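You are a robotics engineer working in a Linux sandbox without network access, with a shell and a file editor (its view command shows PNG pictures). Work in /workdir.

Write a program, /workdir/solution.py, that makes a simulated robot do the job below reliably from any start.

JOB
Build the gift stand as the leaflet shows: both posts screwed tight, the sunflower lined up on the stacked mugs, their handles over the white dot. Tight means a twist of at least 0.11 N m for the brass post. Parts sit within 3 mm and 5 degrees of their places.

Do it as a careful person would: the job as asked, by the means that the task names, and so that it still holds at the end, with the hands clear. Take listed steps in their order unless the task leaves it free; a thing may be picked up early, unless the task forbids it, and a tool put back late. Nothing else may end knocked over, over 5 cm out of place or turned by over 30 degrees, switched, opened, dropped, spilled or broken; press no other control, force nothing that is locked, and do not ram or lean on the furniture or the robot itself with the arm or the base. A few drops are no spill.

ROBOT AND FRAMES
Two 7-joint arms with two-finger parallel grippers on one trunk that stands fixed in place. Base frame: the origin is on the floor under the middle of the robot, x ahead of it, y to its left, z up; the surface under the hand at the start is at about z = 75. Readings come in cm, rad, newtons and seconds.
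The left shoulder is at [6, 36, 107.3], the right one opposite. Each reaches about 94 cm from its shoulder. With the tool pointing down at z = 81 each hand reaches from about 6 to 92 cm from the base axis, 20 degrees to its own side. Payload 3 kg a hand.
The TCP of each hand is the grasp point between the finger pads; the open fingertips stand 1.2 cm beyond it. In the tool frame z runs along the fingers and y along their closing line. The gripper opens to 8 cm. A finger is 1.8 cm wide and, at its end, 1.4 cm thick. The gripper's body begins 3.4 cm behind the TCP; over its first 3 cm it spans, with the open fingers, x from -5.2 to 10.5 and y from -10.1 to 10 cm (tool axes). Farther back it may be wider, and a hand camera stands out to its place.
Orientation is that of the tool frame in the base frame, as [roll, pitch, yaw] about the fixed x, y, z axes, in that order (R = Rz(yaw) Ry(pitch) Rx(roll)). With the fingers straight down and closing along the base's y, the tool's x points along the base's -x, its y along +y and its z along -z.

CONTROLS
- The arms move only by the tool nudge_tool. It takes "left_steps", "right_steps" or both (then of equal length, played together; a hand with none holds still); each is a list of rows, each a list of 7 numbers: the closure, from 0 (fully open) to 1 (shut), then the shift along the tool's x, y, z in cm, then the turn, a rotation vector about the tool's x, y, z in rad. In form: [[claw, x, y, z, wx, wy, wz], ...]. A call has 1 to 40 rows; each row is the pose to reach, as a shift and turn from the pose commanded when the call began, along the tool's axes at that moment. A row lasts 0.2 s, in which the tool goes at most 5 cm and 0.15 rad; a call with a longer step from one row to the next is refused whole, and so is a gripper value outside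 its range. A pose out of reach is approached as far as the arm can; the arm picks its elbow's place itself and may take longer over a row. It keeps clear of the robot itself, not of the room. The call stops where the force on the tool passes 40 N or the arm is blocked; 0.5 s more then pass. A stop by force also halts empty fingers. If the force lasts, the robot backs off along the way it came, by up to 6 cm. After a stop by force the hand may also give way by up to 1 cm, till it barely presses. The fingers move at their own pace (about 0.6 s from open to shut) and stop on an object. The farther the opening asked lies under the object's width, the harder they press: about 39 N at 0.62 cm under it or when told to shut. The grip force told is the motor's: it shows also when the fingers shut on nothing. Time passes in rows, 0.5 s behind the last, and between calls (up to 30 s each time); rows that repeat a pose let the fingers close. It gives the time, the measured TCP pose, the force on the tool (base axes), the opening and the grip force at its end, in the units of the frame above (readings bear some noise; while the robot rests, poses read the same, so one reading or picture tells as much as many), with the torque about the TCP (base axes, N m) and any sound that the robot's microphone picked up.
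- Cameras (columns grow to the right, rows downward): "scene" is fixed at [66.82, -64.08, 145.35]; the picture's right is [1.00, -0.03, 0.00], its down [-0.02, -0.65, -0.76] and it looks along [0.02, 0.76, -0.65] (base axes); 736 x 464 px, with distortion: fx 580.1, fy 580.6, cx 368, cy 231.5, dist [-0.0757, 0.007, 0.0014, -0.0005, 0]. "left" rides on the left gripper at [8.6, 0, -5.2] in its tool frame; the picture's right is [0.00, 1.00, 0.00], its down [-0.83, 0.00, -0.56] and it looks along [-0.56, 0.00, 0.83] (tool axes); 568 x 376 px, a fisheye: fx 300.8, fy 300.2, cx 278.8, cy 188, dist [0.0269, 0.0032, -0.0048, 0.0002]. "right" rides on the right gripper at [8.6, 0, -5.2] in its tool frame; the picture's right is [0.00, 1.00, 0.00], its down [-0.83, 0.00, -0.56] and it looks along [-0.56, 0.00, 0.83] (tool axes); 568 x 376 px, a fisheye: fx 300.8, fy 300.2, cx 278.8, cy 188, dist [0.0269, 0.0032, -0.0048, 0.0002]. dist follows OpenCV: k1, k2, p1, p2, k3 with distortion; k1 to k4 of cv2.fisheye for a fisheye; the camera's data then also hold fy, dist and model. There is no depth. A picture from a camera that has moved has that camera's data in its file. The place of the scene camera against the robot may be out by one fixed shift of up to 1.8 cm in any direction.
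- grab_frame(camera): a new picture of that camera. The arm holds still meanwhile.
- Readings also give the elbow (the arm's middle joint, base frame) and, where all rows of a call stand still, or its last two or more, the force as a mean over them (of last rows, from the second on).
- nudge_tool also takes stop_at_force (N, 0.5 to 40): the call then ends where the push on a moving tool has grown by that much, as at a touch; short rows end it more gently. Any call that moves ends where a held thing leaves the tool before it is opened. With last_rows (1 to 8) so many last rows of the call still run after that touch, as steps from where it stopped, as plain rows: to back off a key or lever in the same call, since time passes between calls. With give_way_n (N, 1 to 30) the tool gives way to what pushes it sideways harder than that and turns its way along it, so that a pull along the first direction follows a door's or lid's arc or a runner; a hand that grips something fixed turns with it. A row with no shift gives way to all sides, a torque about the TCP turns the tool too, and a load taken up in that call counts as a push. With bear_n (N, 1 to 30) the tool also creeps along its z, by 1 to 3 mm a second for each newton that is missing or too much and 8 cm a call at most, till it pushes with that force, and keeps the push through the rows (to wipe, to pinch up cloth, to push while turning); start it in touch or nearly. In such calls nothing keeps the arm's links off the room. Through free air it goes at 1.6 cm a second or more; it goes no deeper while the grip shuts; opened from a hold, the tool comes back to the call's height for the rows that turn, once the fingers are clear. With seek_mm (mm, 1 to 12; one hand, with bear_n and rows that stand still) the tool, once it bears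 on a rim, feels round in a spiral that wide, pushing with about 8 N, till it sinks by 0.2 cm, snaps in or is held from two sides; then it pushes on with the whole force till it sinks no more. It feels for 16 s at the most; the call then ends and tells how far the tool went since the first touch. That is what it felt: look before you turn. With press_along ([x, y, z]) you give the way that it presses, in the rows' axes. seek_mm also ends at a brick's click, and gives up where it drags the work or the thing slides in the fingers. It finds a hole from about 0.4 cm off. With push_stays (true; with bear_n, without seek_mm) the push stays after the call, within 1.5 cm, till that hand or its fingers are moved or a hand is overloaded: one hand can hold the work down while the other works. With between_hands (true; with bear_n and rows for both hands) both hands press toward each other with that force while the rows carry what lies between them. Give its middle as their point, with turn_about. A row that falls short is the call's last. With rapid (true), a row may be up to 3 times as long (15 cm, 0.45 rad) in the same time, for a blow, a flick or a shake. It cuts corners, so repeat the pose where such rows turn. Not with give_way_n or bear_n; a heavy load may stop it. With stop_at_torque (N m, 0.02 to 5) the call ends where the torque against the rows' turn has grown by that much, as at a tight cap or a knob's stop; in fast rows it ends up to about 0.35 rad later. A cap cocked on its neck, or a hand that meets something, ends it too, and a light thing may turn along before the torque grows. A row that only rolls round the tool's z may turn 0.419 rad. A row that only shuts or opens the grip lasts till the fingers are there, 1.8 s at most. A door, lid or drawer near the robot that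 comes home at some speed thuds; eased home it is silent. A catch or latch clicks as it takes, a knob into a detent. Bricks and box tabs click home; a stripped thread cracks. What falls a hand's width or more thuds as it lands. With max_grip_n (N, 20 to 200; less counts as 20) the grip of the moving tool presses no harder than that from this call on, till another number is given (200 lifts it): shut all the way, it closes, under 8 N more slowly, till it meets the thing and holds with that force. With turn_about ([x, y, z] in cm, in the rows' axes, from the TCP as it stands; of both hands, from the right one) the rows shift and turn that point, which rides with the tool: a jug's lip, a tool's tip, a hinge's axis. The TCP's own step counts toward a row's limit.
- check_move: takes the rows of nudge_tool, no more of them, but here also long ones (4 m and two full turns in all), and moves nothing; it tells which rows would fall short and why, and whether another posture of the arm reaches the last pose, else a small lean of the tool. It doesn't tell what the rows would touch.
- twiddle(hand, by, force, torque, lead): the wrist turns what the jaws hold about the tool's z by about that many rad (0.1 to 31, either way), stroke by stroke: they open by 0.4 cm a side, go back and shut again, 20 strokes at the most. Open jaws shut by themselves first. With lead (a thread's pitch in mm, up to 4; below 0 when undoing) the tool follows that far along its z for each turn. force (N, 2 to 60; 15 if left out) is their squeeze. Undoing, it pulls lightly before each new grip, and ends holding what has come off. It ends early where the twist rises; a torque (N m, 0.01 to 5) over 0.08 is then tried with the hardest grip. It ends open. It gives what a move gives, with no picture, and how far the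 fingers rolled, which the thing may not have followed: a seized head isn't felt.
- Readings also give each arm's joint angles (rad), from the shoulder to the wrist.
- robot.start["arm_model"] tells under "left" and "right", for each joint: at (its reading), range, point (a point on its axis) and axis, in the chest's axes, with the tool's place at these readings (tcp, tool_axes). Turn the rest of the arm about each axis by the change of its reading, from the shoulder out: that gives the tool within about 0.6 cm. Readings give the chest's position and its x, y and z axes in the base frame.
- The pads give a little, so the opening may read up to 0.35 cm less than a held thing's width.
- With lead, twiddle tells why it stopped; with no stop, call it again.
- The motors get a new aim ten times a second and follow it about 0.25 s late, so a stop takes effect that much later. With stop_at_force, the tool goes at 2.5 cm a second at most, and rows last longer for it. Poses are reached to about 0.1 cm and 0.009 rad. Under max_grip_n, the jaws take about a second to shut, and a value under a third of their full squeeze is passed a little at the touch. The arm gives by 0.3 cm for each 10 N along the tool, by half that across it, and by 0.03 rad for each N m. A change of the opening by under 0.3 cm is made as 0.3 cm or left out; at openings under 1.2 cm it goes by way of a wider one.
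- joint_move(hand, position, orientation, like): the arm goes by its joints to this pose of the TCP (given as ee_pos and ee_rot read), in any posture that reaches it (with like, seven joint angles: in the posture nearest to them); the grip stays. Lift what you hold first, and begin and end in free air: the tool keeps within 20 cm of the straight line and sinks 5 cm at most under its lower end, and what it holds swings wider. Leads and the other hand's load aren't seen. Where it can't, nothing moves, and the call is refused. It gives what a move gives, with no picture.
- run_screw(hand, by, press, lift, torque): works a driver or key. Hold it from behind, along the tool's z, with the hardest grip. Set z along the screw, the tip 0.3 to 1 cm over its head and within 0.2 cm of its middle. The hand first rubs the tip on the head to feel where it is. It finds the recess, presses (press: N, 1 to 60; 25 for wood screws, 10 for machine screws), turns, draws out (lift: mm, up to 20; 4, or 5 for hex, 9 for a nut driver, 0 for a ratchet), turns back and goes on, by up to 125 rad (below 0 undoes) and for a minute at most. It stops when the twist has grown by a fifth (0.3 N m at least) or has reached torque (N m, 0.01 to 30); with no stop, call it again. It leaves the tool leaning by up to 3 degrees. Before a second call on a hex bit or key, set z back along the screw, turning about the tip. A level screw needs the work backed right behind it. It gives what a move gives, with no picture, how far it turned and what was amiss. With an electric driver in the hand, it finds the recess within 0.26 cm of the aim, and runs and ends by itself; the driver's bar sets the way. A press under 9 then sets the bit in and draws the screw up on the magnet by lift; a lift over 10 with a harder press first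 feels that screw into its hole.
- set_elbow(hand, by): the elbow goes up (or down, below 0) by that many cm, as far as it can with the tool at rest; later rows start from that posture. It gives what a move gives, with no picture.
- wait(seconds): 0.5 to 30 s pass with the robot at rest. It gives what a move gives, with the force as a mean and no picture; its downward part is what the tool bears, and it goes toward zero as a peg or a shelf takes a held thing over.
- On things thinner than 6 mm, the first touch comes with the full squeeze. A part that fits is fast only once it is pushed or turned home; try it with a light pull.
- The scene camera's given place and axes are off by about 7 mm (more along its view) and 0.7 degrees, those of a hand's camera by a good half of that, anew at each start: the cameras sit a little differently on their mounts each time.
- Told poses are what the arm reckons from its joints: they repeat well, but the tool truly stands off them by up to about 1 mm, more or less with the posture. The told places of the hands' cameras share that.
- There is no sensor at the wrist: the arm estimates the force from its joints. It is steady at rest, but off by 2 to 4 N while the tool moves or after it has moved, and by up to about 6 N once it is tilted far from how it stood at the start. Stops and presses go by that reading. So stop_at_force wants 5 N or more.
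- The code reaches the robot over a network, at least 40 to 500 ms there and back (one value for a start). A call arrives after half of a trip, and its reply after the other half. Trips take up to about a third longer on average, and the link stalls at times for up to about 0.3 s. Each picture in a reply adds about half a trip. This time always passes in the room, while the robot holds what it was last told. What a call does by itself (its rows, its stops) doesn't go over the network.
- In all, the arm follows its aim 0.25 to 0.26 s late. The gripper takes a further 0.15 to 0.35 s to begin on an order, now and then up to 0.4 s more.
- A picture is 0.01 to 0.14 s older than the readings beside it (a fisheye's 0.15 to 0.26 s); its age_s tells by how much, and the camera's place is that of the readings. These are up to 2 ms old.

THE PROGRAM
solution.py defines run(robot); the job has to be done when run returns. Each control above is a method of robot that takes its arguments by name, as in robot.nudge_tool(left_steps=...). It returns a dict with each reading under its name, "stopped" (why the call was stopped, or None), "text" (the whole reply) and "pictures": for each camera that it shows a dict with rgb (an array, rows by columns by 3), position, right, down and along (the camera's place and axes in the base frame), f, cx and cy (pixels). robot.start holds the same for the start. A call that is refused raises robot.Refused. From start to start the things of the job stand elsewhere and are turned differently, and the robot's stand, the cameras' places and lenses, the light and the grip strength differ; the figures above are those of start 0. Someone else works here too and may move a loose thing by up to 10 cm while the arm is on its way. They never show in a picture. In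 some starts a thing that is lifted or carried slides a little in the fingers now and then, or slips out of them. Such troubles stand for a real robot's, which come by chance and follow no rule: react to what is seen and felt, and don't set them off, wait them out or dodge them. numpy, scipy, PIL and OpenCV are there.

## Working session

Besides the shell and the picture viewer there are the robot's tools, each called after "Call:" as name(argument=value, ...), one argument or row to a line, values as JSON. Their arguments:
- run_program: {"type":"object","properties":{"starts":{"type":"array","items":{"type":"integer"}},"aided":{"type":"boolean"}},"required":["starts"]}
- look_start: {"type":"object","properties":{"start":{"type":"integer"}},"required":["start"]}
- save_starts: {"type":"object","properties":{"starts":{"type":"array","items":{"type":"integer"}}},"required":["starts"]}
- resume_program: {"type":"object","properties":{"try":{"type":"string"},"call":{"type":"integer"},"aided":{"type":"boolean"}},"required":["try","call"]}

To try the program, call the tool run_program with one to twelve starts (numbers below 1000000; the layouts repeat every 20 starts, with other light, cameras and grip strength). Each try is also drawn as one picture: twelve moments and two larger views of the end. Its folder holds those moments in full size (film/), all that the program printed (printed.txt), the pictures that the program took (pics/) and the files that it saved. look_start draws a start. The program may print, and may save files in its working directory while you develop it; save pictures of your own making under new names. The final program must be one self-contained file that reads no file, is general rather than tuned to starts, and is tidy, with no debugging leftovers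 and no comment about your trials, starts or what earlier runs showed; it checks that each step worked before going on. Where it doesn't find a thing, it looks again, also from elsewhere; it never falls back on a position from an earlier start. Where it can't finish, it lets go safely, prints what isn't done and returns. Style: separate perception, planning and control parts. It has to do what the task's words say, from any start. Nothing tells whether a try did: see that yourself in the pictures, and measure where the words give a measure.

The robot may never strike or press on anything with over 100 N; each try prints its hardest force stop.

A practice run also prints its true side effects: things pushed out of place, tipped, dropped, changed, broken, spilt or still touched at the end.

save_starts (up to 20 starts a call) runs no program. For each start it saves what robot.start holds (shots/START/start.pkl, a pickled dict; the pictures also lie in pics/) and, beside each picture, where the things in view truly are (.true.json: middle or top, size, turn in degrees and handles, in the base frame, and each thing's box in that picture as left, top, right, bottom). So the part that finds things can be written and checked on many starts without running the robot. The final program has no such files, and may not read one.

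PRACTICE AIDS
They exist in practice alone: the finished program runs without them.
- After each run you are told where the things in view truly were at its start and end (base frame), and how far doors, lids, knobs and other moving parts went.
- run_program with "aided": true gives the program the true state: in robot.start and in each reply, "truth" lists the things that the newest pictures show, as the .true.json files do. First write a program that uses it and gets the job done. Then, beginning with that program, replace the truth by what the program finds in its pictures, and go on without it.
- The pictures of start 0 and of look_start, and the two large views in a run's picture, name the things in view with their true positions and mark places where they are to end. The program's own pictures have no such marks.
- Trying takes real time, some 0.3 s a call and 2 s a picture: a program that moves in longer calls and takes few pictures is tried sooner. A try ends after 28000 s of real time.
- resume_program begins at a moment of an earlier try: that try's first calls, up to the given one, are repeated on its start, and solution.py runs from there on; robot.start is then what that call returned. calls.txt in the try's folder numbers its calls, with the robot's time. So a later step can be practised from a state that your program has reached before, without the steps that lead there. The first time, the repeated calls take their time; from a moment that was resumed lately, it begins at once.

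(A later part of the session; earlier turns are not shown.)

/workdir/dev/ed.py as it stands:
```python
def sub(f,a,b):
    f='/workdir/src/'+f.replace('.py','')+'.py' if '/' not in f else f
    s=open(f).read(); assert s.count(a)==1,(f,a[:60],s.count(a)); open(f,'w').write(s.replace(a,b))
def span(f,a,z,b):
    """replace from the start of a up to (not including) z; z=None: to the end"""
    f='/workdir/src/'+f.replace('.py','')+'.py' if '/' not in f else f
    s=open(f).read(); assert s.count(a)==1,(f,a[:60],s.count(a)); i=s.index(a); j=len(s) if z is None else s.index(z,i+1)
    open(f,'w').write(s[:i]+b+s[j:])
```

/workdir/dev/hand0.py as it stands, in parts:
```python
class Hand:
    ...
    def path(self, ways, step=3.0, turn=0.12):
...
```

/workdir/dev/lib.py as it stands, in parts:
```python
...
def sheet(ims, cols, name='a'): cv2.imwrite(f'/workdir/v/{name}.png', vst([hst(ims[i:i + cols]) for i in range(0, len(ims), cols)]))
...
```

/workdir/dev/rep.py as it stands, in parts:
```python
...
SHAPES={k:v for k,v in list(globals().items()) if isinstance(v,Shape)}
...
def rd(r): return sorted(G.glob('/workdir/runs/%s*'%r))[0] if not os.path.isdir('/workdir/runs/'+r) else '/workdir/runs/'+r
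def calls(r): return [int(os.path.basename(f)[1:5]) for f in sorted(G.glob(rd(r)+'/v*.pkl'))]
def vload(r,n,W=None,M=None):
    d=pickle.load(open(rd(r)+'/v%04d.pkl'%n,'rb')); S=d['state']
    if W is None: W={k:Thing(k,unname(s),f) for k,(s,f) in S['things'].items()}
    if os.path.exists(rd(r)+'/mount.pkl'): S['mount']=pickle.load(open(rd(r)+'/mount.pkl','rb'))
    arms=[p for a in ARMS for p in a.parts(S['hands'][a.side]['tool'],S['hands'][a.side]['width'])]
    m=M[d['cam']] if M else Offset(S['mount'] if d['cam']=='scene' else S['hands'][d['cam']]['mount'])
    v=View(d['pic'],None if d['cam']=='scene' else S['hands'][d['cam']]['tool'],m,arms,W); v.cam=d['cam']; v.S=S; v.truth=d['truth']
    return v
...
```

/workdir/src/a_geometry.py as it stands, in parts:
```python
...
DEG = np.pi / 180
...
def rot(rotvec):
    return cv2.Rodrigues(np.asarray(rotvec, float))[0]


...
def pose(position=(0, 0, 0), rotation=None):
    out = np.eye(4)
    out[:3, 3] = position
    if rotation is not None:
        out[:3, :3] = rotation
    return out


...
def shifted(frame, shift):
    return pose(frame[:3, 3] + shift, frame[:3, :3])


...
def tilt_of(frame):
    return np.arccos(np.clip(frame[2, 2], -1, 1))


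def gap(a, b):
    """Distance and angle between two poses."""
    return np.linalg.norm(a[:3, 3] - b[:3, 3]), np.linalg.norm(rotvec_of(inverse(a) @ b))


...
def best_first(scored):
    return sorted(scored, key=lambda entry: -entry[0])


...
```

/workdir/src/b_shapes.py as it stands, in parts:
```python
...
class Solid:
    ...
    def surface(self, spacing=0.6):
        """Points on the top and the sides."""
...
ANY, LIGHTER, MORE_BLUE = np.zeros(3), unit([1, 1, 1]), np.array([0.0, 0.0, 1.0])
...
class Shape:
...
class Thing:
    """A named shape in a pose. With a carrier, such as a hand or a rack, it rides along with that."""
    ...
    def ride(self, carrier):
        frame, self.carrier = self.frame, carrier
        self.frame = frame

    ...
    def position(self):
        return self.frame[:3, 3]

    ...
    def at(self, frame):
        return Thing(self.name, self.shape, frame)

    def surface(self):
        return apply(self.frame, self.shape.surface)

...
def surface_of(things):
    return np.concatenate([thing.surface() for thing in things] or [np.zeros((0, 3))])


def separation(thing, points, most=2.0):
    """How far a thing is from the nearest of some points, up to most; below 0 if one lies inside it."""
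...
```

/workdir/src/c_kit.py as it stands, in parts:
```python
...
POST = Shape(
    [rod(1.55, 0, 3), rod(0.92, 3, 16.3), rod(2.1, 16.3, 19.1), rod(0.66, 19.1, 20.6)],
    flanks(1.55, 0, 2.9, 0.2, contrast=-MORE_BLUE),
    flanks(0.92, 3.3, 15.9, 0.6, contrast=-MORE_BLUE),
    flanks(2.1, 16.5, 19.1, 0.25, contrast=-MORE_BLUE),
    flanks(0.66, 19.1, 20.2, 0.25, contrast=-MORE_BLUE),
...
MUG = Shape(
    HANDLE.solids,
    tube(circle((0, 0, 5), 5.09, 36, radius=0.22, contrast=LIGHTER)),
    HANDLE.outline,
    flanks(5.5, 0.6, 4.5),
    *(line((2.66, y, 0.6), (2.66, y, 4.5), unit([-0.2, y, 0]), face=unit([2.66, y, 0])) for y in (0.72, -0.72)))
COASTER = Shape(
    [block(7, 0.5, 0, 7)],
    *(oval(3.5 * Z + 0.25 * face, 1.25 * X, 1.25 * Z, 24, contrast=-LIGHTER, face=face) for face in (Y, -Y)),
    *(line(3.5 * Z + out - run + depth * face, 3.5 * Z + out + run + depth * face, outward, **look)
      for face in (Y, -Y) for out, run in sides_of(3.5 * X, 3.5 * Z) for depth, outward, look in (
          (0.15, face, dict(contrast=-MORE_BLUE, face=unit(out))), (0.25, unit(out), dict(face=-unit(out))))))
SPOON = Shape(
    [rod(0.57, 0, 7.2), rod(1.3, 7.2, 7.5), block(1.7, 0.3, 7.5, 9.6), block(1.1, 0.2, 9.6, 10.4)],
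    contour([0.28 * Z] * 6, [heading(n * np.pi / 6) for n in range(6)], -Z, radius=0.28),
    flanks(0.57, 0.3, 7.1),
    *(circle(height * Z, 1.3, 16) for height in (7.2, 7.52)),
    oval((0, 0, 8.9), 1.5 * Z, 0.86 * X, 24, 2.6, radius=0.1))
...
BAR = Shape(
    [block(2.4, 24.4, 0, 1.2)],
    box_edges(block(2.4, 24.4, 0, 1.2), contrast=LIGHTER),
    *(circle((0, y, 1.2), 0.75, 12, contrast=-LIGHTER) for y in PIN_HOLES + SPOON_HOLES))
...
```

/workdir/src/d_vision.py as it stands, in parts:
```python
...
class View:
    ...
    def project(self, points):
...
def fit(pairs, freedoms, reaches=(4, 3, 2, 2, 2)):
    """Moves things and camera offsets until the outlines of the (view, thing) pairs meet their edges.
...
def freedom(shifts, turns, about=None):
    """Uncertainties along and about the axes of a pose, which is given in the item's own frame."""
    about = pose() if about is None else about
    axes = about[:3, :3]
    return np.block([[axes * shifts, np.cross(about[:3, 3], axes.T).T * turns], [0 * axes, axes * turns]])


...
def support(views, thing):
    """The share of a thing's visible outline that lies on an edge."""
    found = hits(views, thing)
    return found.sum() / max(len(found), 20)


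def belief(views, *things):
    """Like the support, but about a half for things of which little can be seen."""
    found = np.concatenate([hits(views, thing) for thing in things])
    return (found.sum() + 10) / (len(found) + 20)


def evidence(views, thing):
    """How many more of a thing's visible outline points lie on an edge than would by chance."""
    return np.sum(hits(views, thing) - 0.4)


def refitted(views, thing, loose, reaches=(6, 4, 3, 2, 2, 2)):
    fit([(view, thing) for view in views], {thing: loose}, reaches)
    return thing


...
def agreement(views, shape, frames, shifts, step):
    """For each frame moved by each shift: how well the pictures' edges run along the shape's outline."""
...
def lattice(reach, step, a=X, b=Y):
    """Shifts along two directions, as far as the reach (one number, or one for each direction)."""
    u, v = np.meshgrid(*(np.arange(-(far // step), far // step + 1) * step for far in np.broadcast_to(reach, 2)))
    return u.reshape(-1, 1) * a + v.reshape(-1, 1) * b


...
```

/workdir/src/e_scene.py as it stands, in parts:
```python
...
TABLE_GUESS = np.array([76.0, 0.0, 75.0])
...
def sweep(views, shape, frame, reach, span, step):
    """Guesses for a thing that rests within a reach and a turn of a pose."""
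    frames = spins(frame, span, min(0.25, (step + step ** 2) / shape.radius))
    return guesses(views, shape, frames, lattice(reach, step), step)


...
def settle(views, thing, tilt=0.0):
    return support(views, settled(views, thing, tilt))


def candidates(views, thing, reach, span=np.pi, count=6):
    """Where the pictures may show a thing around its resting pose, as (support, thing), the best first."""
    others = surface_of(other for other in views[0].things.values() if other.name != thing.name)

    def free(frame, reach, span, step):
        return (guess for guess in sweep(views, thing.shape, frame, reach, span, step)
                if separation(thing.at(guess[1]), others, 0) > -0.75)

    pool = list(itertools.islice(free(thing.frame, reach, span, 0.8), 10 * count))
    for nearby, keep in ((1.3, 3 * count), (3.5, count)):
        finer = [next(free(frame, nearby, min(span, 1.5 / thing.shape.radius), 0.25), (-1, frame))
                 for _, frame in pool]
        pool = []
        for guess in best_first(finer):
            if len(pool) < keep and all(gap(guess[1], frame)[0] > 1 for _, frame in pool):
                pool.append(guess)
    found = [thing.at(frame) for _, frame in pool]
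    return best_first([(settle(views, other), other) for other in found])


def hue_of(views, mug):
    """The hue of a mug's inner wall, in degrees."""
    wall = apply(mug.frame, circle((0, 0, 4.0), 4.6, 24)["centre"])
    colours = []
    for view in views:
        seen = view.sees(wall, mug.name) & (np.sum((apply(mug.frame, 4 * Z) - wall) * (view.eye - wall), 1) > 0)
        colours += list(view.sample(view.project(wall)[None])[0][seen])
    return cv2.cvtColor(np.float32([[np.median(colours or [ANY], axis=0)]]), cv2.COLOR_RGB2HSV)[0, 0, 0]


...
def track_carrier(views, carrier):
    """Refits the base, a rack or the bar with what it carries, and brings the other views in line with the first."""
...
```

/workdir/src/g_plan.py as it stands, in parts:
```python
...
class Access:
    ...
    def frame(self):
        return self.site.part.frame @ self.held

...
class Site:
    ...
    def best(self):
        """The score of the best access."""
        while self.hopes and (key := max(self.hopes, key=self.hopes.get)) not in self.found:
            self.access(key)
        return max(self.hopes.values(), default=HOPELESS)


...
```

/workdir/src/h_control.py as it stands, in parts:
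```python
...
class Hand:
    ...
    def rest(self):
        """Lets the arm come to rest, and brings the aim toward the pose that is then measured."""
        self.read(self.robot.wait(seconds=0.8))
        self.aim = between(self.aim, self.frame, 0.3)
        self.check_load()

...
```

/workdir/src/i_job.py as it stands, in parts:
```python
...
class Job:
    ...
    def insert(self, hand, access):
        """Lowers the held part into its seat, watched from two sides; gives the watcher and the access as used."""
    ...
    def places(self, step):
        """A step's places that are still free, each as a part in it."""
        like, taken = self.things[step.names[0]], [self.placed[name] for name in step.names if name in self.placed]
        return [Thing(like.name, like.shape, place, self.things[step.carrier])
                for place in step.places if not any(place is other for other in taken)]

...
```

```bash
cd /workdir && cat >> src/e_scene.py <<'E'


# ======================================================================================
# Perception: finding a part again after it fell or was moved
# ======================================================================================

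RELIEF_CELL, OVERHANG = 0.3, 4.0

# The ranges of the tilt about its own x in which a part may come to rest.
REPOSES = {POST: [(0, 0), (0.5, 2.6)], SPOON: [(0.5, 2.6)], COASTER: [(0.2, 2.9)], BAR: [(-0.8, 0.8)],
           MUG: [(-0.6, 0.6), (np.pi / 2, np.pi / 2)]}


def relief(things, table):
    """Gives a function that tells the height of what a part could lie on under each of some points."""
    heights = np.full((1024, 1024), table, np.float32)

    def cells(points):
        return np.int32((points[..., :2] - TABLE_GUESS[:2]) / RELIEF_CELL + len(heights) / 2 + 0.5)

    solids = [apply(thing.frame, solid.corners()) for thing in things for solid in thing.shape.solids]
    for corners in sorted(solids, key=lambda corners: corners[:, 2].max()):
        if corners[:, 2].min() < table + OVERHANG:
            cv2.fillConvexPoly(heights, cv2.convexHull(cells(corners)), corners[:, 2].max())
    return lambda points: cv2.remap(heights, np.int16(cells(points)), None, cv2.INTER_NEAREST)


def landings(shape, ground, places):
    """Yields, as (attitude, places of the centre), the ways in which a shape lies lowest over some places."""
    points = shape.surface[::len(shape.surface) // 50]
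    step = min(0.25, 1.2 / shape.radius)
    for yaw, (low, high) in itertools.product(np.arange(0, 2 * np.pi, step), REPOSES[shape]):
        tilts = np.linspace(low, high, 1 + 2 * int((high - low) / step / 2))
        attitudes = [pose(rotation=rot(Z * yaw) @ rot(X * tilt)) @ pose(-shape.centre) for tilt in tilts]
        levels = np.array([(ground(places[:, None] + body) - body[:, 2]).max(1)
                           for body in (apply(attitude, points) for attitude in attitudes)])
        lowest = np.argmin(levels, axis=0)
        for index in np.unique(lowest):
            yield attitudes[index], (places + np.outer(levels[index], Z))[lowest == index]


def fall_guesses(views, shape, ground, places):
    """Yields poses that lie apart in which a shape may have come to rest, the best agreeing first."""
    ways = list(landings(shape, ground, places))
    scores = np.concatenate([agreement(views, shape, [attitude], centres, 0.8)[0] for attitude, centres in ways])
    attitudes = [attitude for attitude, centres in ways for _ in centres]
    centres = np.concatenate([centres for _, centres in ways])
    while scores.max() > -np.inf:
        index = np.argmax(scores)
        yield shifted(attitudes[index], centres[index])
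        scores[np.linalg.norm(centres - centres[index], axis=1) < 1.3] = -np.inf
E
cat > dev/fall.py <<'E'
from rep import *
KEY={'post':'brass post','spoon':'mocha spoon','coaster':'sunflower coaster','bar':'bamboo bar'}
def scene(r,cs=None):
    cs=cs or calls(r)[-9:]; v=vload(r,cs[-1]); W=v.things; vs=[vload(r,n,W) for n in cs[:-1]]+[v]
    for k,c in v.S['riding'].items(): W[k].ride(W[c])
    T={}
    for v in vs:
        for x in v.truth or []: T[x['name'],tuple(np.round(x['centre']))]=x
    return vs,W,list(T.values())
def drops(r):
    for l in open(rd(r)+'/log.txt'):
        if ' DROP ' in l:
            a,b=l.split(' DROP ')[1].split('['); n=' '.join(a.split()[:-1]); t=np.array(b.strip()[:-1].split(),float)
            yield n,Thing(n,SHAPES[n.split()[-1].upper() if 'mug' in n else n.split()[0].upper()],pose(t[:3],rot(t[3:]*DEG)))
def truths(T,W,n):
    key=KEY.get(n.split()[0],n.split()[0]+' st')
    return [x for x in T if key in x['name'] and 'rack' not in x['name'] and min([9]+[np.linalg.norm(t.centre-x['centre']) for t in W.values() if t.name.split()[0]==n.split()[0]])>1]
ALL=['031_start%d'%r for r in [43,46,49,51,52,53,65,67,68,74,77,78]]
E
cat > /tmp/t1.py <<'E'
import sys; sys.path.insert(0,'/workdir/dev')
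from fall import *
for r in ALL[:4]:
    vs,W,T=scene(r); table=W['base'].position[2]-2; g=relief(W.values(),table); done=set()
    for n,p in drops(r):
        if p.shape in done: continue
        done.add(p.shape); t=time.time()
        gs=list(itertools.islice(fall_guesses(vs,p.shape,g,p.centre*(1,1,0)+lattice(18,.8)),300))
        C=np.array([apply(f,p.shape.centre) for f in gs])
        print(r,n,'%.0fs'%(time.time()-t),[(x['centre'],x['tilt'],next((i for i,c in enumerate(C) if np.linalg.norm(c-x['centre'])<1.3),None)) for x in truths(T,W,n)],flush=True)
E
./py /tmp/t1.py; cat /tmp/fake1.txt
```

```text
031_start43 coaster 4 7s [([20.4, 5.8, 4.8], 0, None)]
031_start43 spoon 2 5s [([68.2, -17.2, 80.6], 5, None), ([83.6, -8.7, 77.4], 83, 175)]
031_start43 bar 17s [([71.7, 6.4, 76.8], 0, 0)]
031_start43 orange mug 5s [([63.8, 25.0, 77.5], 0, 0)]
031_start43 post 2 17s [([78.0, -12.3, 85.3], 0, 8)]
031_start46 coaster 4 8s [([63.1, 1.3, 78.9], 82, None)]
031_start46 spoon 1 6s [([77.6, -11.2, 75.6], 87, 166), ([76.8, -17.3, 75.5], 87, 292)]
031_start46 bar 19s [([71.8, 6.2, 76.8], 0, 2)]
031_start46 blue mug 7s [([83.4, 16.7, 79.5], 0, 1)]
031_start46 post 1 24s [([71.9, -6.1, 77.9], 90, 1)]
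031_start49 coaster 4 10s [([81.0, 7.4, 77.2], 0, 0)]
031_start49 spoon 3 8s [([64.6, -17.1, 80.6], 2, None), ([79.1, -12.4, 75.7], 86, 69)]
031_start49 bar 19s [([72.9, 5.7, 76.8], 0, 0)]
031_start49 green mug 7s [([77.1, 21.1, 77.5], 0, 0)]
031_start51 coaster 4 9s [([66.4, 15.5, 77.0], 33, 3), ([80.2, 4.5, 79.6], 60, 4)]
031_start51 spoon 2 6s [([79.8, -3.0, 75.6], 87, 65), ([85.1, -0.8, 78.2], 103, 51)]
031_start51 bar 17s [([71.5, 13.2, 76.8], 0, 1)]
031_start51 blue mug 6s [([84.0, 33.6, 77.5], 0, 0)]
031_start51 post 2 22s [([87.7, -4.9, 79.5], 90, 0)]
1 cpu 180 sim 1260 blue STAGE@[ 90.  30. 180.][l az-40 p42U 2.4 > l az30 p42U 2.3]; DRAG True [-7.   0.1  0. ]; bar[l az179 p0D 1.9 > ~l az0 p6D 1.3]; spoon 2[l az0 p35D 2.2 > l az0 p35D 1.2]; spoon 4[l az0 p25D 2.5 > l az0 p25D 1.4]
4 cpu 92 sim 1179 blue STAGE@[61. 11. 90.][l az-67 p42U 2.1 > l az-60 p42U 2.1]; spoon 2[r az0 p35D 1.6 > r az0 p35D 1.3]; spoon 1[l az0 p25D 2.5 > l az0 p25D 1.4]
6 cpu 82 sim 1247 blue STAGE@[83. 23. 30.][l az6 p45U 1.0 > l az-50 p45U 1.4]; blue STAGE@[71. 25. 90.][l az40 p30U 2.4 > l az100 p30U 2.4]; spoon 2[r az0 p35D 1.6 > r az0 p35D 1.3]; spoon 1[l az0 p25D 2.5 > l az0 p25D 1.4]
10 cpu 110 sim 1196 bar STAGE@[ 67.  17. 135.][r az-171 p15U 1.2 > r az45 p15U 2.4]; spoon 2[r az0 p35D 1.6 > r az0 p35D 1.3]; spoon 1[l az0 p25D 2.5 > l az0 p25D 1.4]
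```

```bash
cd /workdir && cat > /tmp/e1.py <<'E'
import sys; sys.path.insert(0,'/workdir/dev')
from ed import *
span('e_scene','def candidates(views','def hue_of','''def free_of(others, thing, found):
    """Those of some guesses in which a thing does not reach into the points of others."""
    return (guess for guess in found if separation(thing.at(guess[1]), others, 0) > -0.75)


def narrowed(views, thing, coarse, span, count):
    """Makes the first of some coarse guesses finer, and gives the best few of them as things."""
    others = surface_of(other for other in views[0].things.values() if other.name != thing.name)
    pool = list(itertools.islice(free_of(others, thing, coarse), 10 * count))
    for nearby, keep in ((1.3, 3 * count), (3.5, count)):
        sweeps = ((sweep(views, thing.shape, frame, nearby, span, 0.25), frame) for _, frame in pool)
        finer, pool = [next(free_of(others, thing, found), (-1, frame)) for found, frame in sweeps], []
        for guess in best_first(finer):
            if len(pool) < keep and all(gap(guess[1], frame)[0] > 1 for _, frame in pool):
                pool.append(guess)
    return [thing.at(frame) for _, frame in pool]


def candidates(views, thing, reach, span=np.pi):
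    """Where the pictures may show a thing around its resting pose, as (support, thing), the best first."""
    coarse = sweep(views, thing.shape, thing.frame, reach, span, 0.8)
    found = narrowed(views, thing, coarse, min(span, 1.5 / thing.shape.radius), 6)
    return best_first([(settle(views, other), other) for other in found])


''')
sub('e_scene','''REPOSES = {POST: [(0, 0), (0.5, 2.6)], SPOON: [(0.5, 2.6)], COASTER: [(0.2, 2.9)], BAR: [(-0.8, 0.8)],
           MUG: [(-0.6, 0.6), (np.pi / 2, np.pi / 2)]}''','''REPOSES = {POST: [(0, 0), (30, 150)], SPOON: [(30, 150)], COASTER: [(15, 165)], BAR: [(-45, 45)],
           MUG: [(-35, 35), (90, 90)]}''')
sub('e_scene','np.linspace(low, high, 1 + 2 * int((high - low) / step / 2))','np.linspace(low, high, 1 + 2 * int((high - low) * DEG / step / 2)) * DEG')
sub('e_scene','''        yield shifted(attitudes[index], centres[index])
''','''        yield scores[index], shifted(attitudes[index], centres[index])
''')
E
./py /tmp/e1.py; cat > /tmp/t1.py <<'E'
import sys; sys.path.insert(0,'/workdir/dev')
from fall import *
for r in ALL[:5]:
    vs,W,T=scene(r); table=W['base'].position[2]-2; g=relief(W.values(),table); done=set()
    for n,p in drops(r):
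        if p.shape in done or p.shape in (BAR,MUG): continue
        done.add(p.shape); t=time.time()
        c=fall_guesses(vs,p.shape,g,p.centre*(1,1,0)+lattice(18,.8))
        fs=narrowed(vs,p,c,1.5/p.shape.radius,25); t1=time.time()
        for f in fs: refitted(vs,f,freedom(.5,.1,pose(p.shape.centre)),(6,4,3,2,2))
        ev=[(evidence(vs,f),support(vs,f),i,f) for i,f in enumerate(fs)]; X_=truths(T,W,n)
        print(r,n,'%.0f+%.0fs'%(t1-t,time.time()-t1),[(x['centre'],x['tilt']) for x in X_],flush=True)
        for e,s,i,f in best_first(ev)[:4]: print('     ev %.0f s %.2f #%d'%(e,s,i),f.centre,'d %.2f'%min([99]+[np.linalg.norm(f.centre-x['centre']) for x in X_]),'tilt %.0f'%(tilt_of(f.frame)/DEG))
E
./py /tmp/t1.py; cat /tmp/fake1.txt | tail -n +5
```

```text
031_start43 coaster 4 28+14s [([20.4, 5.8, 4.8], 0)]
     ev 38 s 0.46 #2 [64.14 -2.34 76.58] d 84.45 tilt 87
     ev 36 s 0.45 #6 [64.12 -2.38 76.56] d 84.43 tilt 92
     ev 35 s 0.45 #1 [64.13 -5.68 76.57] d 84.82 tilt 88
     ev 34 s 0.45 #0 [64.13 -2.36 76.56] d 84.43 tilt 90
031_start43 spoon 2 26+12s [([68.2, -17.2, 80.6], 5), ([83.6, -8.7, 77.4], 83)]
     ev 93 s 0.55 #3 [61.51 -8.94 76.65] d 11.34 tilt 89
     ev 83 s 0.53 #4 [61.51 -5.63 76.7 ] d 13.92 tilt 89
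     ev 79 s 0.53 #0 [65.38 -2.34 76.66] d 15.63 tilt 90
     ev 74 s 0.52 #1 [65.39 -5.58 76.64] d 12.59 tilt 91
031_start43 post 2 48+15s [([78.0, -12.3, 85.3], 0)]
     ev 233 s 0.64 #0 [ 77.93 -12.25  85.15] d 0.17 tilt 0
     ev -80 s 0.28 #7 [ 94.58 -10.29  75.71] d 19.26 tilt 91
     ev -95 s 0.27 #4 [94.36 -8.56 75.95] d 19.21 tilt 91
     ev -132 s 0.22 #2 [94.34 -6.89 75.97] d 19.57 tilt 91
031_start46 coaster 4 30+15s [([63.1, 1.3, 78.9], 82)]
     ev 156 s 0.64 #18 [80.24 11.1  79.4 ] d 19.75 tilt 5
     ev 104 s 0.57 #5 [63.13  1.32 78.84] d 0.07 tilt 10
     ev 41 s 0.45 #0 [64.19 -5.68 76.55] d 7.45 tilt 89
     ev 38 s 0.45 #2 [64.18 -5.68 76.56] d 7.43 tilt 90
031_start46 spoon 1 26+11s [([77.6, -11.2, 75.6], 87), ([76.8, -17.3, 75.5], 87)]
     ev 93 s 0.55 #1 [61.11 -5.67 76.65] d 17.42 tilt 89
     ev 78 s 0.52 #8 [65.46 -2.45 76.75] d 15.01 tilt 88
     ev 63 s 0.50 #0 [65.59 -5.55 76.78] d 13.33 tilt 87
     ev 46 s 0.46 #18 [69.73 -2.54 77.06] d 11.79 tilt 89
031_start46 post 1 44+13s [([71.9, -6.1, 77.9], 90)]
     ev -46 s 0.36 #0 [72.02 -6.16 77.64] d 0.29 tilt 89
     ev -94 s 0.31 #3 [72.06 -6.21 78.03] d 0.23 tilt 79
     ev -95 s 0.27 #23 [88.28  0.74 76.4 ] d 17.82 tilt 96
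     ev -103 s 0.28 #22 [88.14  2.02 77.16] d 18.18 tilt 89
031_start49 coaster 4 24+14s [([81.0, 7.4, 77.2], 0)]
     ev 297 s 0.76 #1 [81.04  7.42 77.1 ] d 0.11 tilt 90
     ev 296 s 0.76 #2 [81.04  7.42 77.1 ] d 0.11 tilt 91
     ev 294 s 0.75 #0 [81.04  7.43 77.1 ] d 0.11 tilt 90
     ev 32 s 0.44 #3 [64.19 -2.35 76.5 ] d 19.45 tilt 88
031_start49 spoon 3 22+11s [([64.6, -17.1, 80.6], 2), ([79.1, -12.4, 75.7], 86)]
     ev 80 s 0.53 #0 [65.48 -2.38 76.5 ] d 15.31 tilt 91
     ev 67 s 0.51 #20 [61.02 -5.64 76.65] d 12.65 tilt 88
     ev 52 s 0.49 #19 [60.99  0.92 76.57] d 18.81 tilt 89
     ev 40 s 0.46 #17 [61.54 -8.78 76.89] d 9.61 tilt 85
031_start51 coaster 4 34+12s [([66.4, 15.5, 77.0], 33), ([80.2, 4.5, 79.6], 60)]
     ev 235 s 0.78 #0 [66.4  15.55 76.96] d 0.07 tilt 124
     ev 37 s 0.45 #4 [64.18  7.7  76.51] d 8.13 tilt 89
     ev 35 s 0.45 #5 [64.18  7.68 76.51] d 8.14 tilt 90
     ev 21 s 0.43 #15 [80.4  22.81 79.61] d 16.01 tilt 156
031_start51 spoon 2 29+12s [([79.8, -3.0, 75.6], 87), ([85.1, -0.8, 78.2], 103)]
     ev 160 s 0.64 #8 [85.15 -0.75 78.09] d 0.13 tilt 106
     ev 100 s 0.55 #2 [87.77 -8.77 79.69] d 8.54 tilt 88
     ev 93 s 0.55 #1 [65.44  7.68 76.58] d 17.92 tilt 90
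     ev 75 s 0.53 #0 [65.43  1.1  76.49] d 14.97 tilt 91
031_start51 post 2 50+13s [([87.7, -4.9, 79.5], 90)]
     ev 133 s 0.54 #0 [87.72 -4.85 79.4 ] d 0.12 tilt 90
     ev 55 s 0.46 #7 [87.82 -4.74 79.12] d 0.43 tilt 87
     ev -1 s 0.40 #6 [87.68 -3.37 79.4 ] d 1.54 tilt 91
     ev -5 s 0.39 #22 [87.65 -3.43 79.47] d 1.47 tilt 93
031_start52 coaster 4 28+15s [([80.7, 7.4, 77.2], 0)]
Still running in the background as job /tmp/bash_jobs.1000/244d3c00895f (pid 29282).
```

```bash
cd /workdir && kill -- -$(cat /tmp/bash_jobs.1000/244d3c00895f/pid); cat /tmp/fake1.txt | tail -n +5; cat > /tmp/t2.py <<'E'
import sys; sys.path.insert(0,'/workdir/dev')
from fall import *
vs,W,T=scene(sys.argv[1]); c=np.array(eval(sys.argv[2])); ims=[]
for v in vs:
    p=v.project(c).astype(int); s=int(11*v.lens[1]/np.linalg.norm(c-v.eye))
    im=np.pad(bgr(v.image),((400,400),(400,400),(0,0)))[p[1]+400-s:p[1]+400+s,p[0]+400-s:p[0]+400+s]
    ims.append(cv2.resize(im,(400,400),interpolation=cv2.INTER_CUBIC))
sheet(ims,3)
E
./py /tmp/t2.py 031_start46 "[76,-12,75.6]"
```

```text
15 cpu 201 sim 1197 blue STAGE@[60. 12.  0.][l az7 p42U 2.1 > l az-150 p42U 2.4]; DRAG True [-2. -0.  0.]; bar[l az1 p40U 1.4 > ~l az-83 p40U 1.6]; spoon 2[r az0 p35D 1.6 > r az0 p35D 1.3]; spoon 1[l az0 p25D 2.5 > l az0 p25D 1.4]
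16 cpu 129 sim 1242 green[l az8 p20D 1.7 > l az-30 p20D 1.6]; teal[l az148 p20D 2.0 > l az30 p20D 1.3]; blue STAGE@[ 60.  11. -45.][l az-2 p45U 1.0 > l az-135 p45U 1.0]; bar STAGE@[ 66.  17. 135.][r az172 p10D 1.5 > r az45 p10D 2.3]; spoon 2[r az0 p35D 1.6 > r az0 p35D 1.3]; spoon 1[l az0 p25D 2.5 > l az0 p25D 1.4]
0 cpu 85 sim 1187 blue STAGE@[ 80.  26. -90.][l az35 p30U 2.4 > l az-80 p30U 2.4]; spoon 2[r az0 p35D 1.6 > r az0 p35D 1.3]; spoon 1[l az0 p25D 2.5 > l az0 p25D 1.4]
7 cpu 80 sim 1192 blue STAGE@[79. 34. 45.][l az7 p30U 2.3 > l az-105 p30U 2.4]; spoon 2[l az0 p35D 2.1 > l az0 p35D 1.3]; spoon 4[l az0 p25D 2.5 > l az0 p25D 1.4]
```

View /workdir/v/a.png

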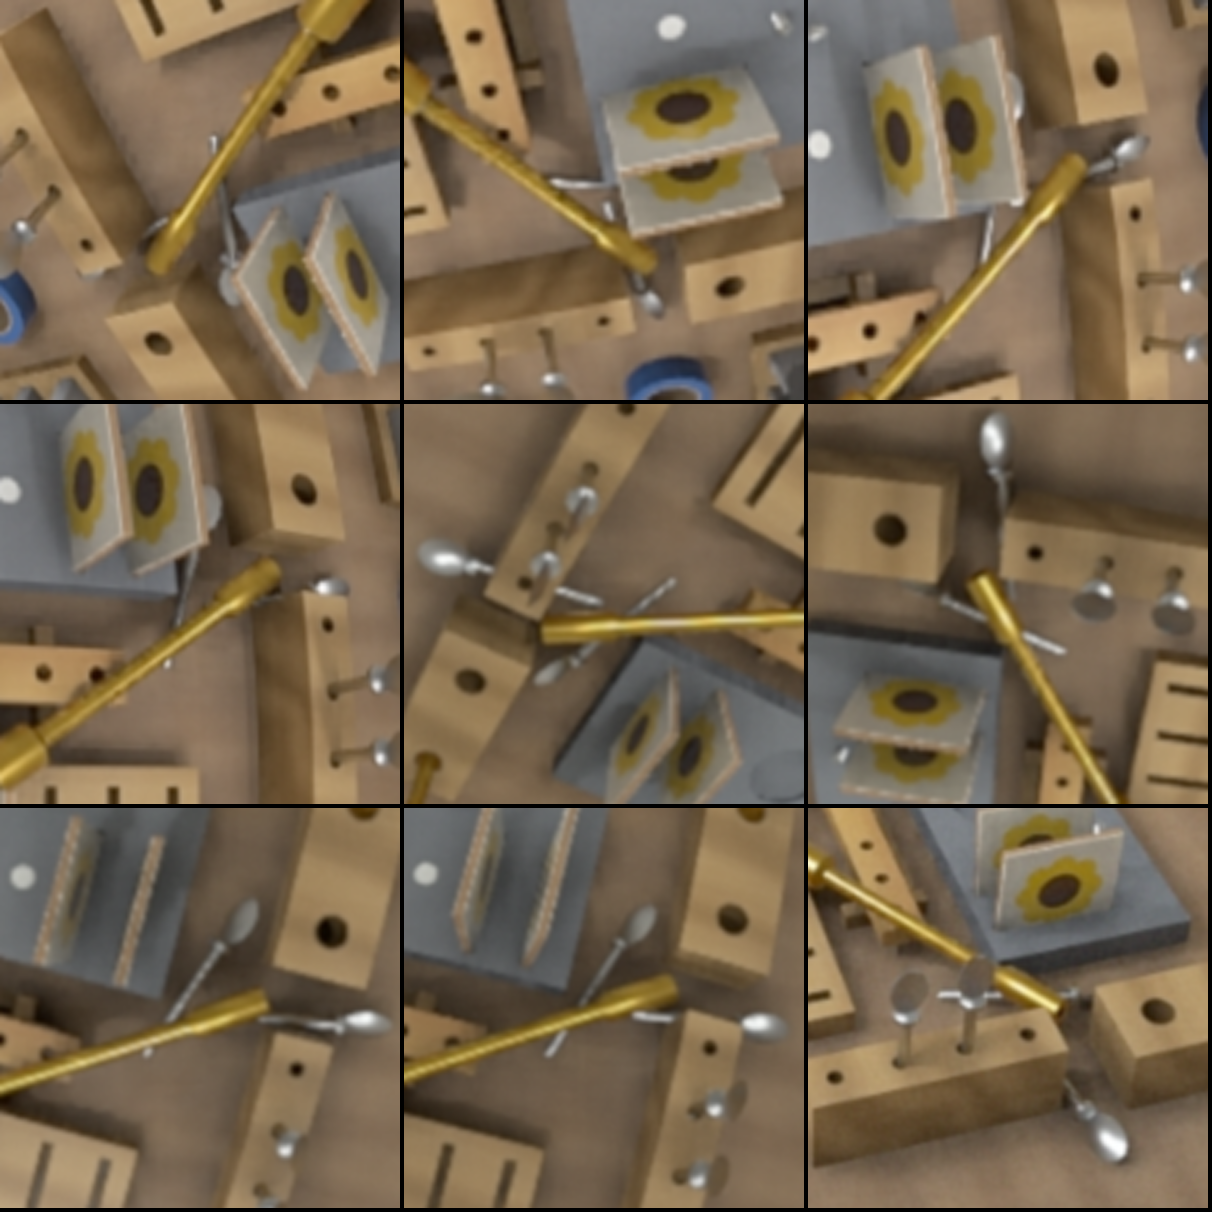

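```bash
cd /workdir && cat >> dev/fall.py <<'E'
def truepose(vs,n,shape,x):
    """fit from the truth, trying the ambiguous signs"""
    c=np.array(x['centre']); best=None
    for dy in (0,90,180,270):
        for sg in (1,-1):
            t=x['tilt'] if shape is not COASTER else x['tilt']-90
            f=pose(c,rot(Z*(x['yaw']+dy)*DEG)@rot(X*sg*t*DEG))@pose(-shape.centre)
            p=refitted(vs,Thing(n,shape,f),freedom(.15,.05,pose(shape.centre)),(4,3,2,2)); e=evidence(vs,p)
            if best is None or e>best[0]: best=e,p
    return best[1]
def register(vs,W):
    fit([(v,t) for v in vs for t in W.values()],{v.offset:freedom(.15,.002) for v in vs},(4,3,2))
E
cat > /tmp/t3.py <<'E'
import sys; sys.path.insert(0,'/workdir/dev')
from fall import *
o=SPOON.outline.copy(); o['contrast']=MORE_BLUE; LY=Shape(SPOON.solids,o); out={}
for r in ALL:
    vs,W,T=scene(r); t=time.time(); track_carrier(vs,W['base']); b0=support(vs,W['base']); register(vs,W)
    print(r,'%.2f %.2f'%(b0,support(vs,W['base'])),'offs',np.array([np.linalg.norm(v.offset.frame[:3,3]) for v in vs]),'low',sorted((round(float(belief(vs,t)),2),t.name) for t in W.values())[:4])
    done=set()
    for n,p in drops(r):
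        if p.shape in done: continue
        done.add(p.shape)
        for x in truths(T,W,n):
            if x['centre'][2]<70: continue
            q=truepose(vs,n,p.shape,x); out.setdefault(r,[]).append((n,q.frame,x))
            print('    ',n,x['centre'],x['tilt'],'d %.2f s %.2f ev %.0f'%(np.linalg.norm(q.centre-x['centre']),support(vs,q),evidence(vs,q)),'pol %.2f'%support(vs,Thing(n,LY,q.frame)) if p.shape is SPOON else '',flush=True)
pickle.dump(out,open('/workdir/dev/fallen.pkl','wb'))
E
./py /tmp/t3.py
```

```text
031_start43 0.71 0.71 offs [0.02 0.06 0.04 0.08 0.05 0.06 0.13 0.21 0.08] low [(0.14, 'coaster 1'), (0.48, 'coaster 2'), (0.5, 'rest'), (0.58, 'spoon 4')]
     spoon 2 [68.2, -17.2, 80.6] 5 d 0.13 s 0.58 ev 75 pol 0.24
     spoon 2 [83.6, -8.7, 77.4] 83 d 0.06 s 0.46 ev 25 pol 0.34
     bar [71.7, 6.4, 76.8] 0 d 0.09 s 0.95 ev 683 
     orange mug [63.8, 25.0, 77.5] 0 d 0.14 s 0.93 ev 405 
     post 2 [78.0, -12.3, 85.3] 0 d 0.14 s 0.67 ev 258 
031_start46 0.65 0.65 offs [0.03 0.13 0.13 0.15 0.06 0.07 0.13 0.19 0.14] low [(0.5, 'rest'), (0.54, 'coaster 2'), (0.55, 'coaster 1'), (0.59, 'spoon 2')]
     coaster 4 [63.1, 1.3, 78.9] 82 d 0.04 s 0.74 ev 219 
     spoon 1 [77.6, -11.2, 75.6] 87 d 0.10 s 0.55 ev 77 pol 0.46
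     spoon 1 [76.8, -17.3, 75.5] 87 d 0.09 s 0.50 ev 53 pol 0.36
     bar [71.8, 6.2, 76.8] 0 d 0.11 s 0.90 ev 662 
     blue mug [83.4, 16.7, 79.5] 0 d 0.08 s 0.95 ev 375 
     post 1 [71.9, -6.1, 77.9] 90 d 0.19 s 0.41 ev 9 
031_start49 0.72 0.72 offs [0.01 0.05 0.09 0.19 0.12 0.14 0.14 0.24 0.2 ] low [(0.29, 'coaster 3'), (0.34, 'post 2'), (0.5, 'rest'), (0.54, 'coaster 1')]
     coaster 4 [81.0, 7.4, 77.2] 0 d 0.07 s 0.79 ev 338 
     spoon 3 [64.6, -17.1, 80.6] 2 d 0.12 s 0.70 ev 128 pol 0.32
     spoon 3 [79.1, -12.4, 75.7] 86 d 0.12 s 0.60 ev 94 pol 0.53
     bar [72.9, 5.7, 76.8] 0 d 0.03 s 0.96 ev 730 
     green mug [77.1, 21.1, 77.5] 0 d 0.09 s 0.93 ev 441 
031_start51 0.69 0.69 offs [0.14 0.16 0.12 0.16 0.09 0.15 0.13 0.17 0.17] low [(0.16, 'coaster 2'), (0.48, 'coaster 3'), (0.5, 'rest'), (0.67, 'spoon 1')]
     coaster 4 [66.4, 15.5, 77.0] 33 d 0.05 s 0.80 ev 242 
     coaster 4 [80.2, 4.5, 79.6] 60 d 0.12 s 0.69 ev 168 
     spoon 2 [79.8, -3.0, 75.6] 87 d 0.13 s 0.49 ev 52 pol 0.41
     spoon 2 [85.1, -0.8, 78.2] 103 d 0.03 s 0.34 ev -33 pol 0.13
     bar [71.5, 13.2, 76.8] 0 d 0.06 s 0.96 ev 733 
     blue mug [84.0, 33.6, 77.5] 0 d 0.16 s 0.95 ev 363 
     post 2 [87.7, -4.9, 79.5] 90 d 0.12 s 0.56 ev 152 
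031_start52 0.71 0.72 offs [0.07 0.06 0.05 0.03 0.12 0.06 0.15 0.19 0.07] low [(0.11, 'coaster 1'), (0.35, 'coaster 3'), (0.5, 'rest'), (0.51, 'coaster 2')]
     coaster 4 [80.7, 7.4, 77.2] 0 d 0.13 s 0.79 ev 313 
     spoon 4 [64.6, -17.1, 80.6] 3 d 0.14 s 0.65 ev 113 pol 0.33
     spoon 4 [79.7, -11.1, 75.6] 87 d 0.26 s 0.41 ev 6 pol 0.25
     bar [71.6, 1.8, 76.8] 0 d 0.10 s 0.95 ev 721 
     green mug [72.4, 26.5, 77.5] 0 d 0.11 s 0.87 ev 426 
     post 1 [78.3, -12.8, 85.3] 0 d 0.24 s 0.67 ev 265 
031_start53 0.72 0.73 offs [0.07 0.16 0.14 0.14 0.17 0.18 0.17 0.2  0.01] low [(0.1, 'green mug'), (0.29, 'coaster 2'), (0.46, 'spoon 2'), (0.5, 'rest')]
     coaster 3 [63.2, 3.0, 78.9] 83 d 0.03 s 0.74 ev 243 
     spoon 4 [81.8, -5.2, 75.6] 87 d 0.11 s 0.65 ev 82 pol 0.59
     spoon 4 [85.2, -8.6, 75.6] 87 d 0.09 s 0.55 ev 86 pol 0.44
     bar [73.5, 10.2, 76.8] 0 d 0.14 s 0.96 ev 723 
     post 1 [68.7, 1.1, 76.0] 89 d 0.24 s 0.15 ev -86 
031_start65 0.84 0.83 offs [0.1  0.07 0.13 0.15 0.12 0.07 0.21 0.25 0.09] low [(0.1, 'orange mug'), (0.46, 'spoon 2'), (0.5, 'rest'), (0.5, 'spoon 1')]
     coaster 2 [80.3, 2.3, 77.2] 0 d 0.08 s 0.79 ev 389 
     spoon 4 [71.2, -17.0, 80.6] 2 d 0.07 s 0.68 ev 132 pol 0.26
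     spoon 4 [78.8, -18.9, 75.6] 87 d 0.08 s 0.53 ev 79 pol 0.36
     bar [71.5, 3.5, 76.8] 0 d 0.06 s 0.96 ev 734 
     post 1 [80.2, -15.3, 89.3] 0 d 0.14 s 0.77 ev 367 
031_start67 0.72 0.72 offs [0.04 0.14 0.08 0.07 0.12 0.13 0.02 0.13 0.12] low [(0.29, 'spoon 1'), (0.5, 'rest'), (0.51, 'coaster 2'), (0.61, 'coaster 4')]
     coaster 3 [66.6, 15.1, 76.1] 16 d 0.10 s 0.81 ev 252 
     spoon 3 [64.7, -7.0, 80.6] 1 d 0.21 s 0.71 ev 115 pol 0.25
     spoon 3 [71.1, -7.1, 80.6] 4 d 0.16 s 0.71 ev 144 pol 0.22
     bar [71.4, 15.5, 76.8] 0 d 0.10 s 0.93 ev 704 
     orange mug [67.1, 33.6, 77.5] 0 d 0.10 s 0.95 ev 446 
     post 1 [79.4, -3.2, 85.3] 0 d 0.19 s 0.72 ev 298 
031_start68 0.57 0.61 offs [0.02 0.1  0.12 0.08 0.08 0.13 0.16 0.12 0.06] low [(0.15, 'coaster 3'), (0.3, 'coaster 2'), (0.47, 'rest'), (0.49, 'coaster 1')]
     coaster 4 [75.2, 7.3, 76.8] 152 d 0.06 s 0.57 ev 162 
     spoon 4 [70.6, -7.9, 75.6] 87 d 0.14 s 0.50 ev 63 pol 0.35
     spoon 4 [80.6, -7.5, 75.6] 87 d 0.13 s 0.43 ev 17 pol 0.26
     bar [72.8, 9.4, 77.2] 7 d 0.06 s 0.94 ev 699 
     orange mug [63.2, 27.1, 77.5] 0 d 0.06 s 0.94 ev 380 
     post 2 [83.0, -8.4, 85.3] 0 d 0.17 s 0.61 ev 189 
031_start74 0.56 0.51 offs [0.04 0.11 0.03 0.1  0.06 0.05 0.04 0.1  0.06] low [(0.24, 'coaster 4'), (0.35, 'coaster 1'), (0.37, 'coaster 2'), (0.5, 'rest')]
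     coaster 3 [80.4, 11.7, 77.2] 0 d 0.06 s 0.62 ev 186 
     spoon 4 [81.1, -6.0, 75.6] 87 d 0.04 s 0.57 ev 80 pol 0.49
     spoon 4 [81.2, -7.9, 75.6] 87 d 0.09 s 0.47 ev 37 pol 0.40
     bar [77.0, 8.5, 83.4] 0 d 0.08 s 0.93 ev 672 
     teal mug [60.6, 13.7, 77.5] 0 d 0.10 s 0.94 ev 425 
     post 2 [88.6, -12.0, 85.7] 0 d 0.19 s 0.89 ev 219 
031_start77 0.59 0.54 offs [0.08 0.08 0.09 0.11 0.18 0.16 0.21 0.18 0.08] low [(0.24, 'coaster 2'), (0.31, 'coaster 1'), (0.5, 'rest'), (0.54, 'base')]
     coaster 4 [82.4, 2.2, 77.2] 180 d 0.04 s 0.80 ev 348 
     spoon 4 [74.8, -5.4, 76.9] 70 d 0.13 s 0.39 ev -8 pol 0.14
     spoon 4 [82.0, -11.3, 75.6] 87 d 0.10 s 0.63 ev 94 pol 0.56
     bar [70.9, 3.8, 76.8] 0 d 0.03 s 0.95 ev 715 
     blue mug [82.8, 20.6, 77.5] 0 d 0.06 s 0.93 ev 356 
     post 1 [81.8, -17.0, 85.7] 0 d 0.13 s 0.73 ev 198 
031_start78 0.71 0.69 offs [0.05 0.12 0.08 0.1  0.06 0.11 0.06 0.05 0.18] low [(0.21, 'bar'), (0.34, 'coaster 1'), (0.49, 'coaster 2'), (0.5, 'rest')]
     coaster 4 [69.0, 6.4, 76.6] 157 d 0.05 s 0.79 ev 355 
     spoon 2 [80.5, -12.4, 75.6] 87 d 0.16 s 0.56 ev 73 pol 0.48
     teal mug [63.9, 11.3, 77.5] 0 d 0.10 s 0.88 ev 456 
     post 1 [67.9, -7.3, 77.1] 84 d 0.13 s 0.22 ev -161 
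```

```bash
cd /workdir && cat > /tmp/t4.py <<'E'
import sys; sys.path.insert(0,'/workdir/dev')
from fall import *
ims=[]
for r,ks in (('031_start46',(0,6)),('031_start53',(3,7)),('031_start78',(4,8))):
    vs,W,T=scene(r)
    for k in ks:
        v=vs[k]; I=v.image; c=(I[...,2]-I[...,0])/(I[...,2]+I[...,0]+.1)
        a=np.uint8(np.clip((c+.6)/.8,0,1)*255)
        ims+= [cv2.resize(np.dstack([a]*3),(568,376))]
sheet(ims,3)
E
./py /tmp/t4.py
```

```text
(no output)
```

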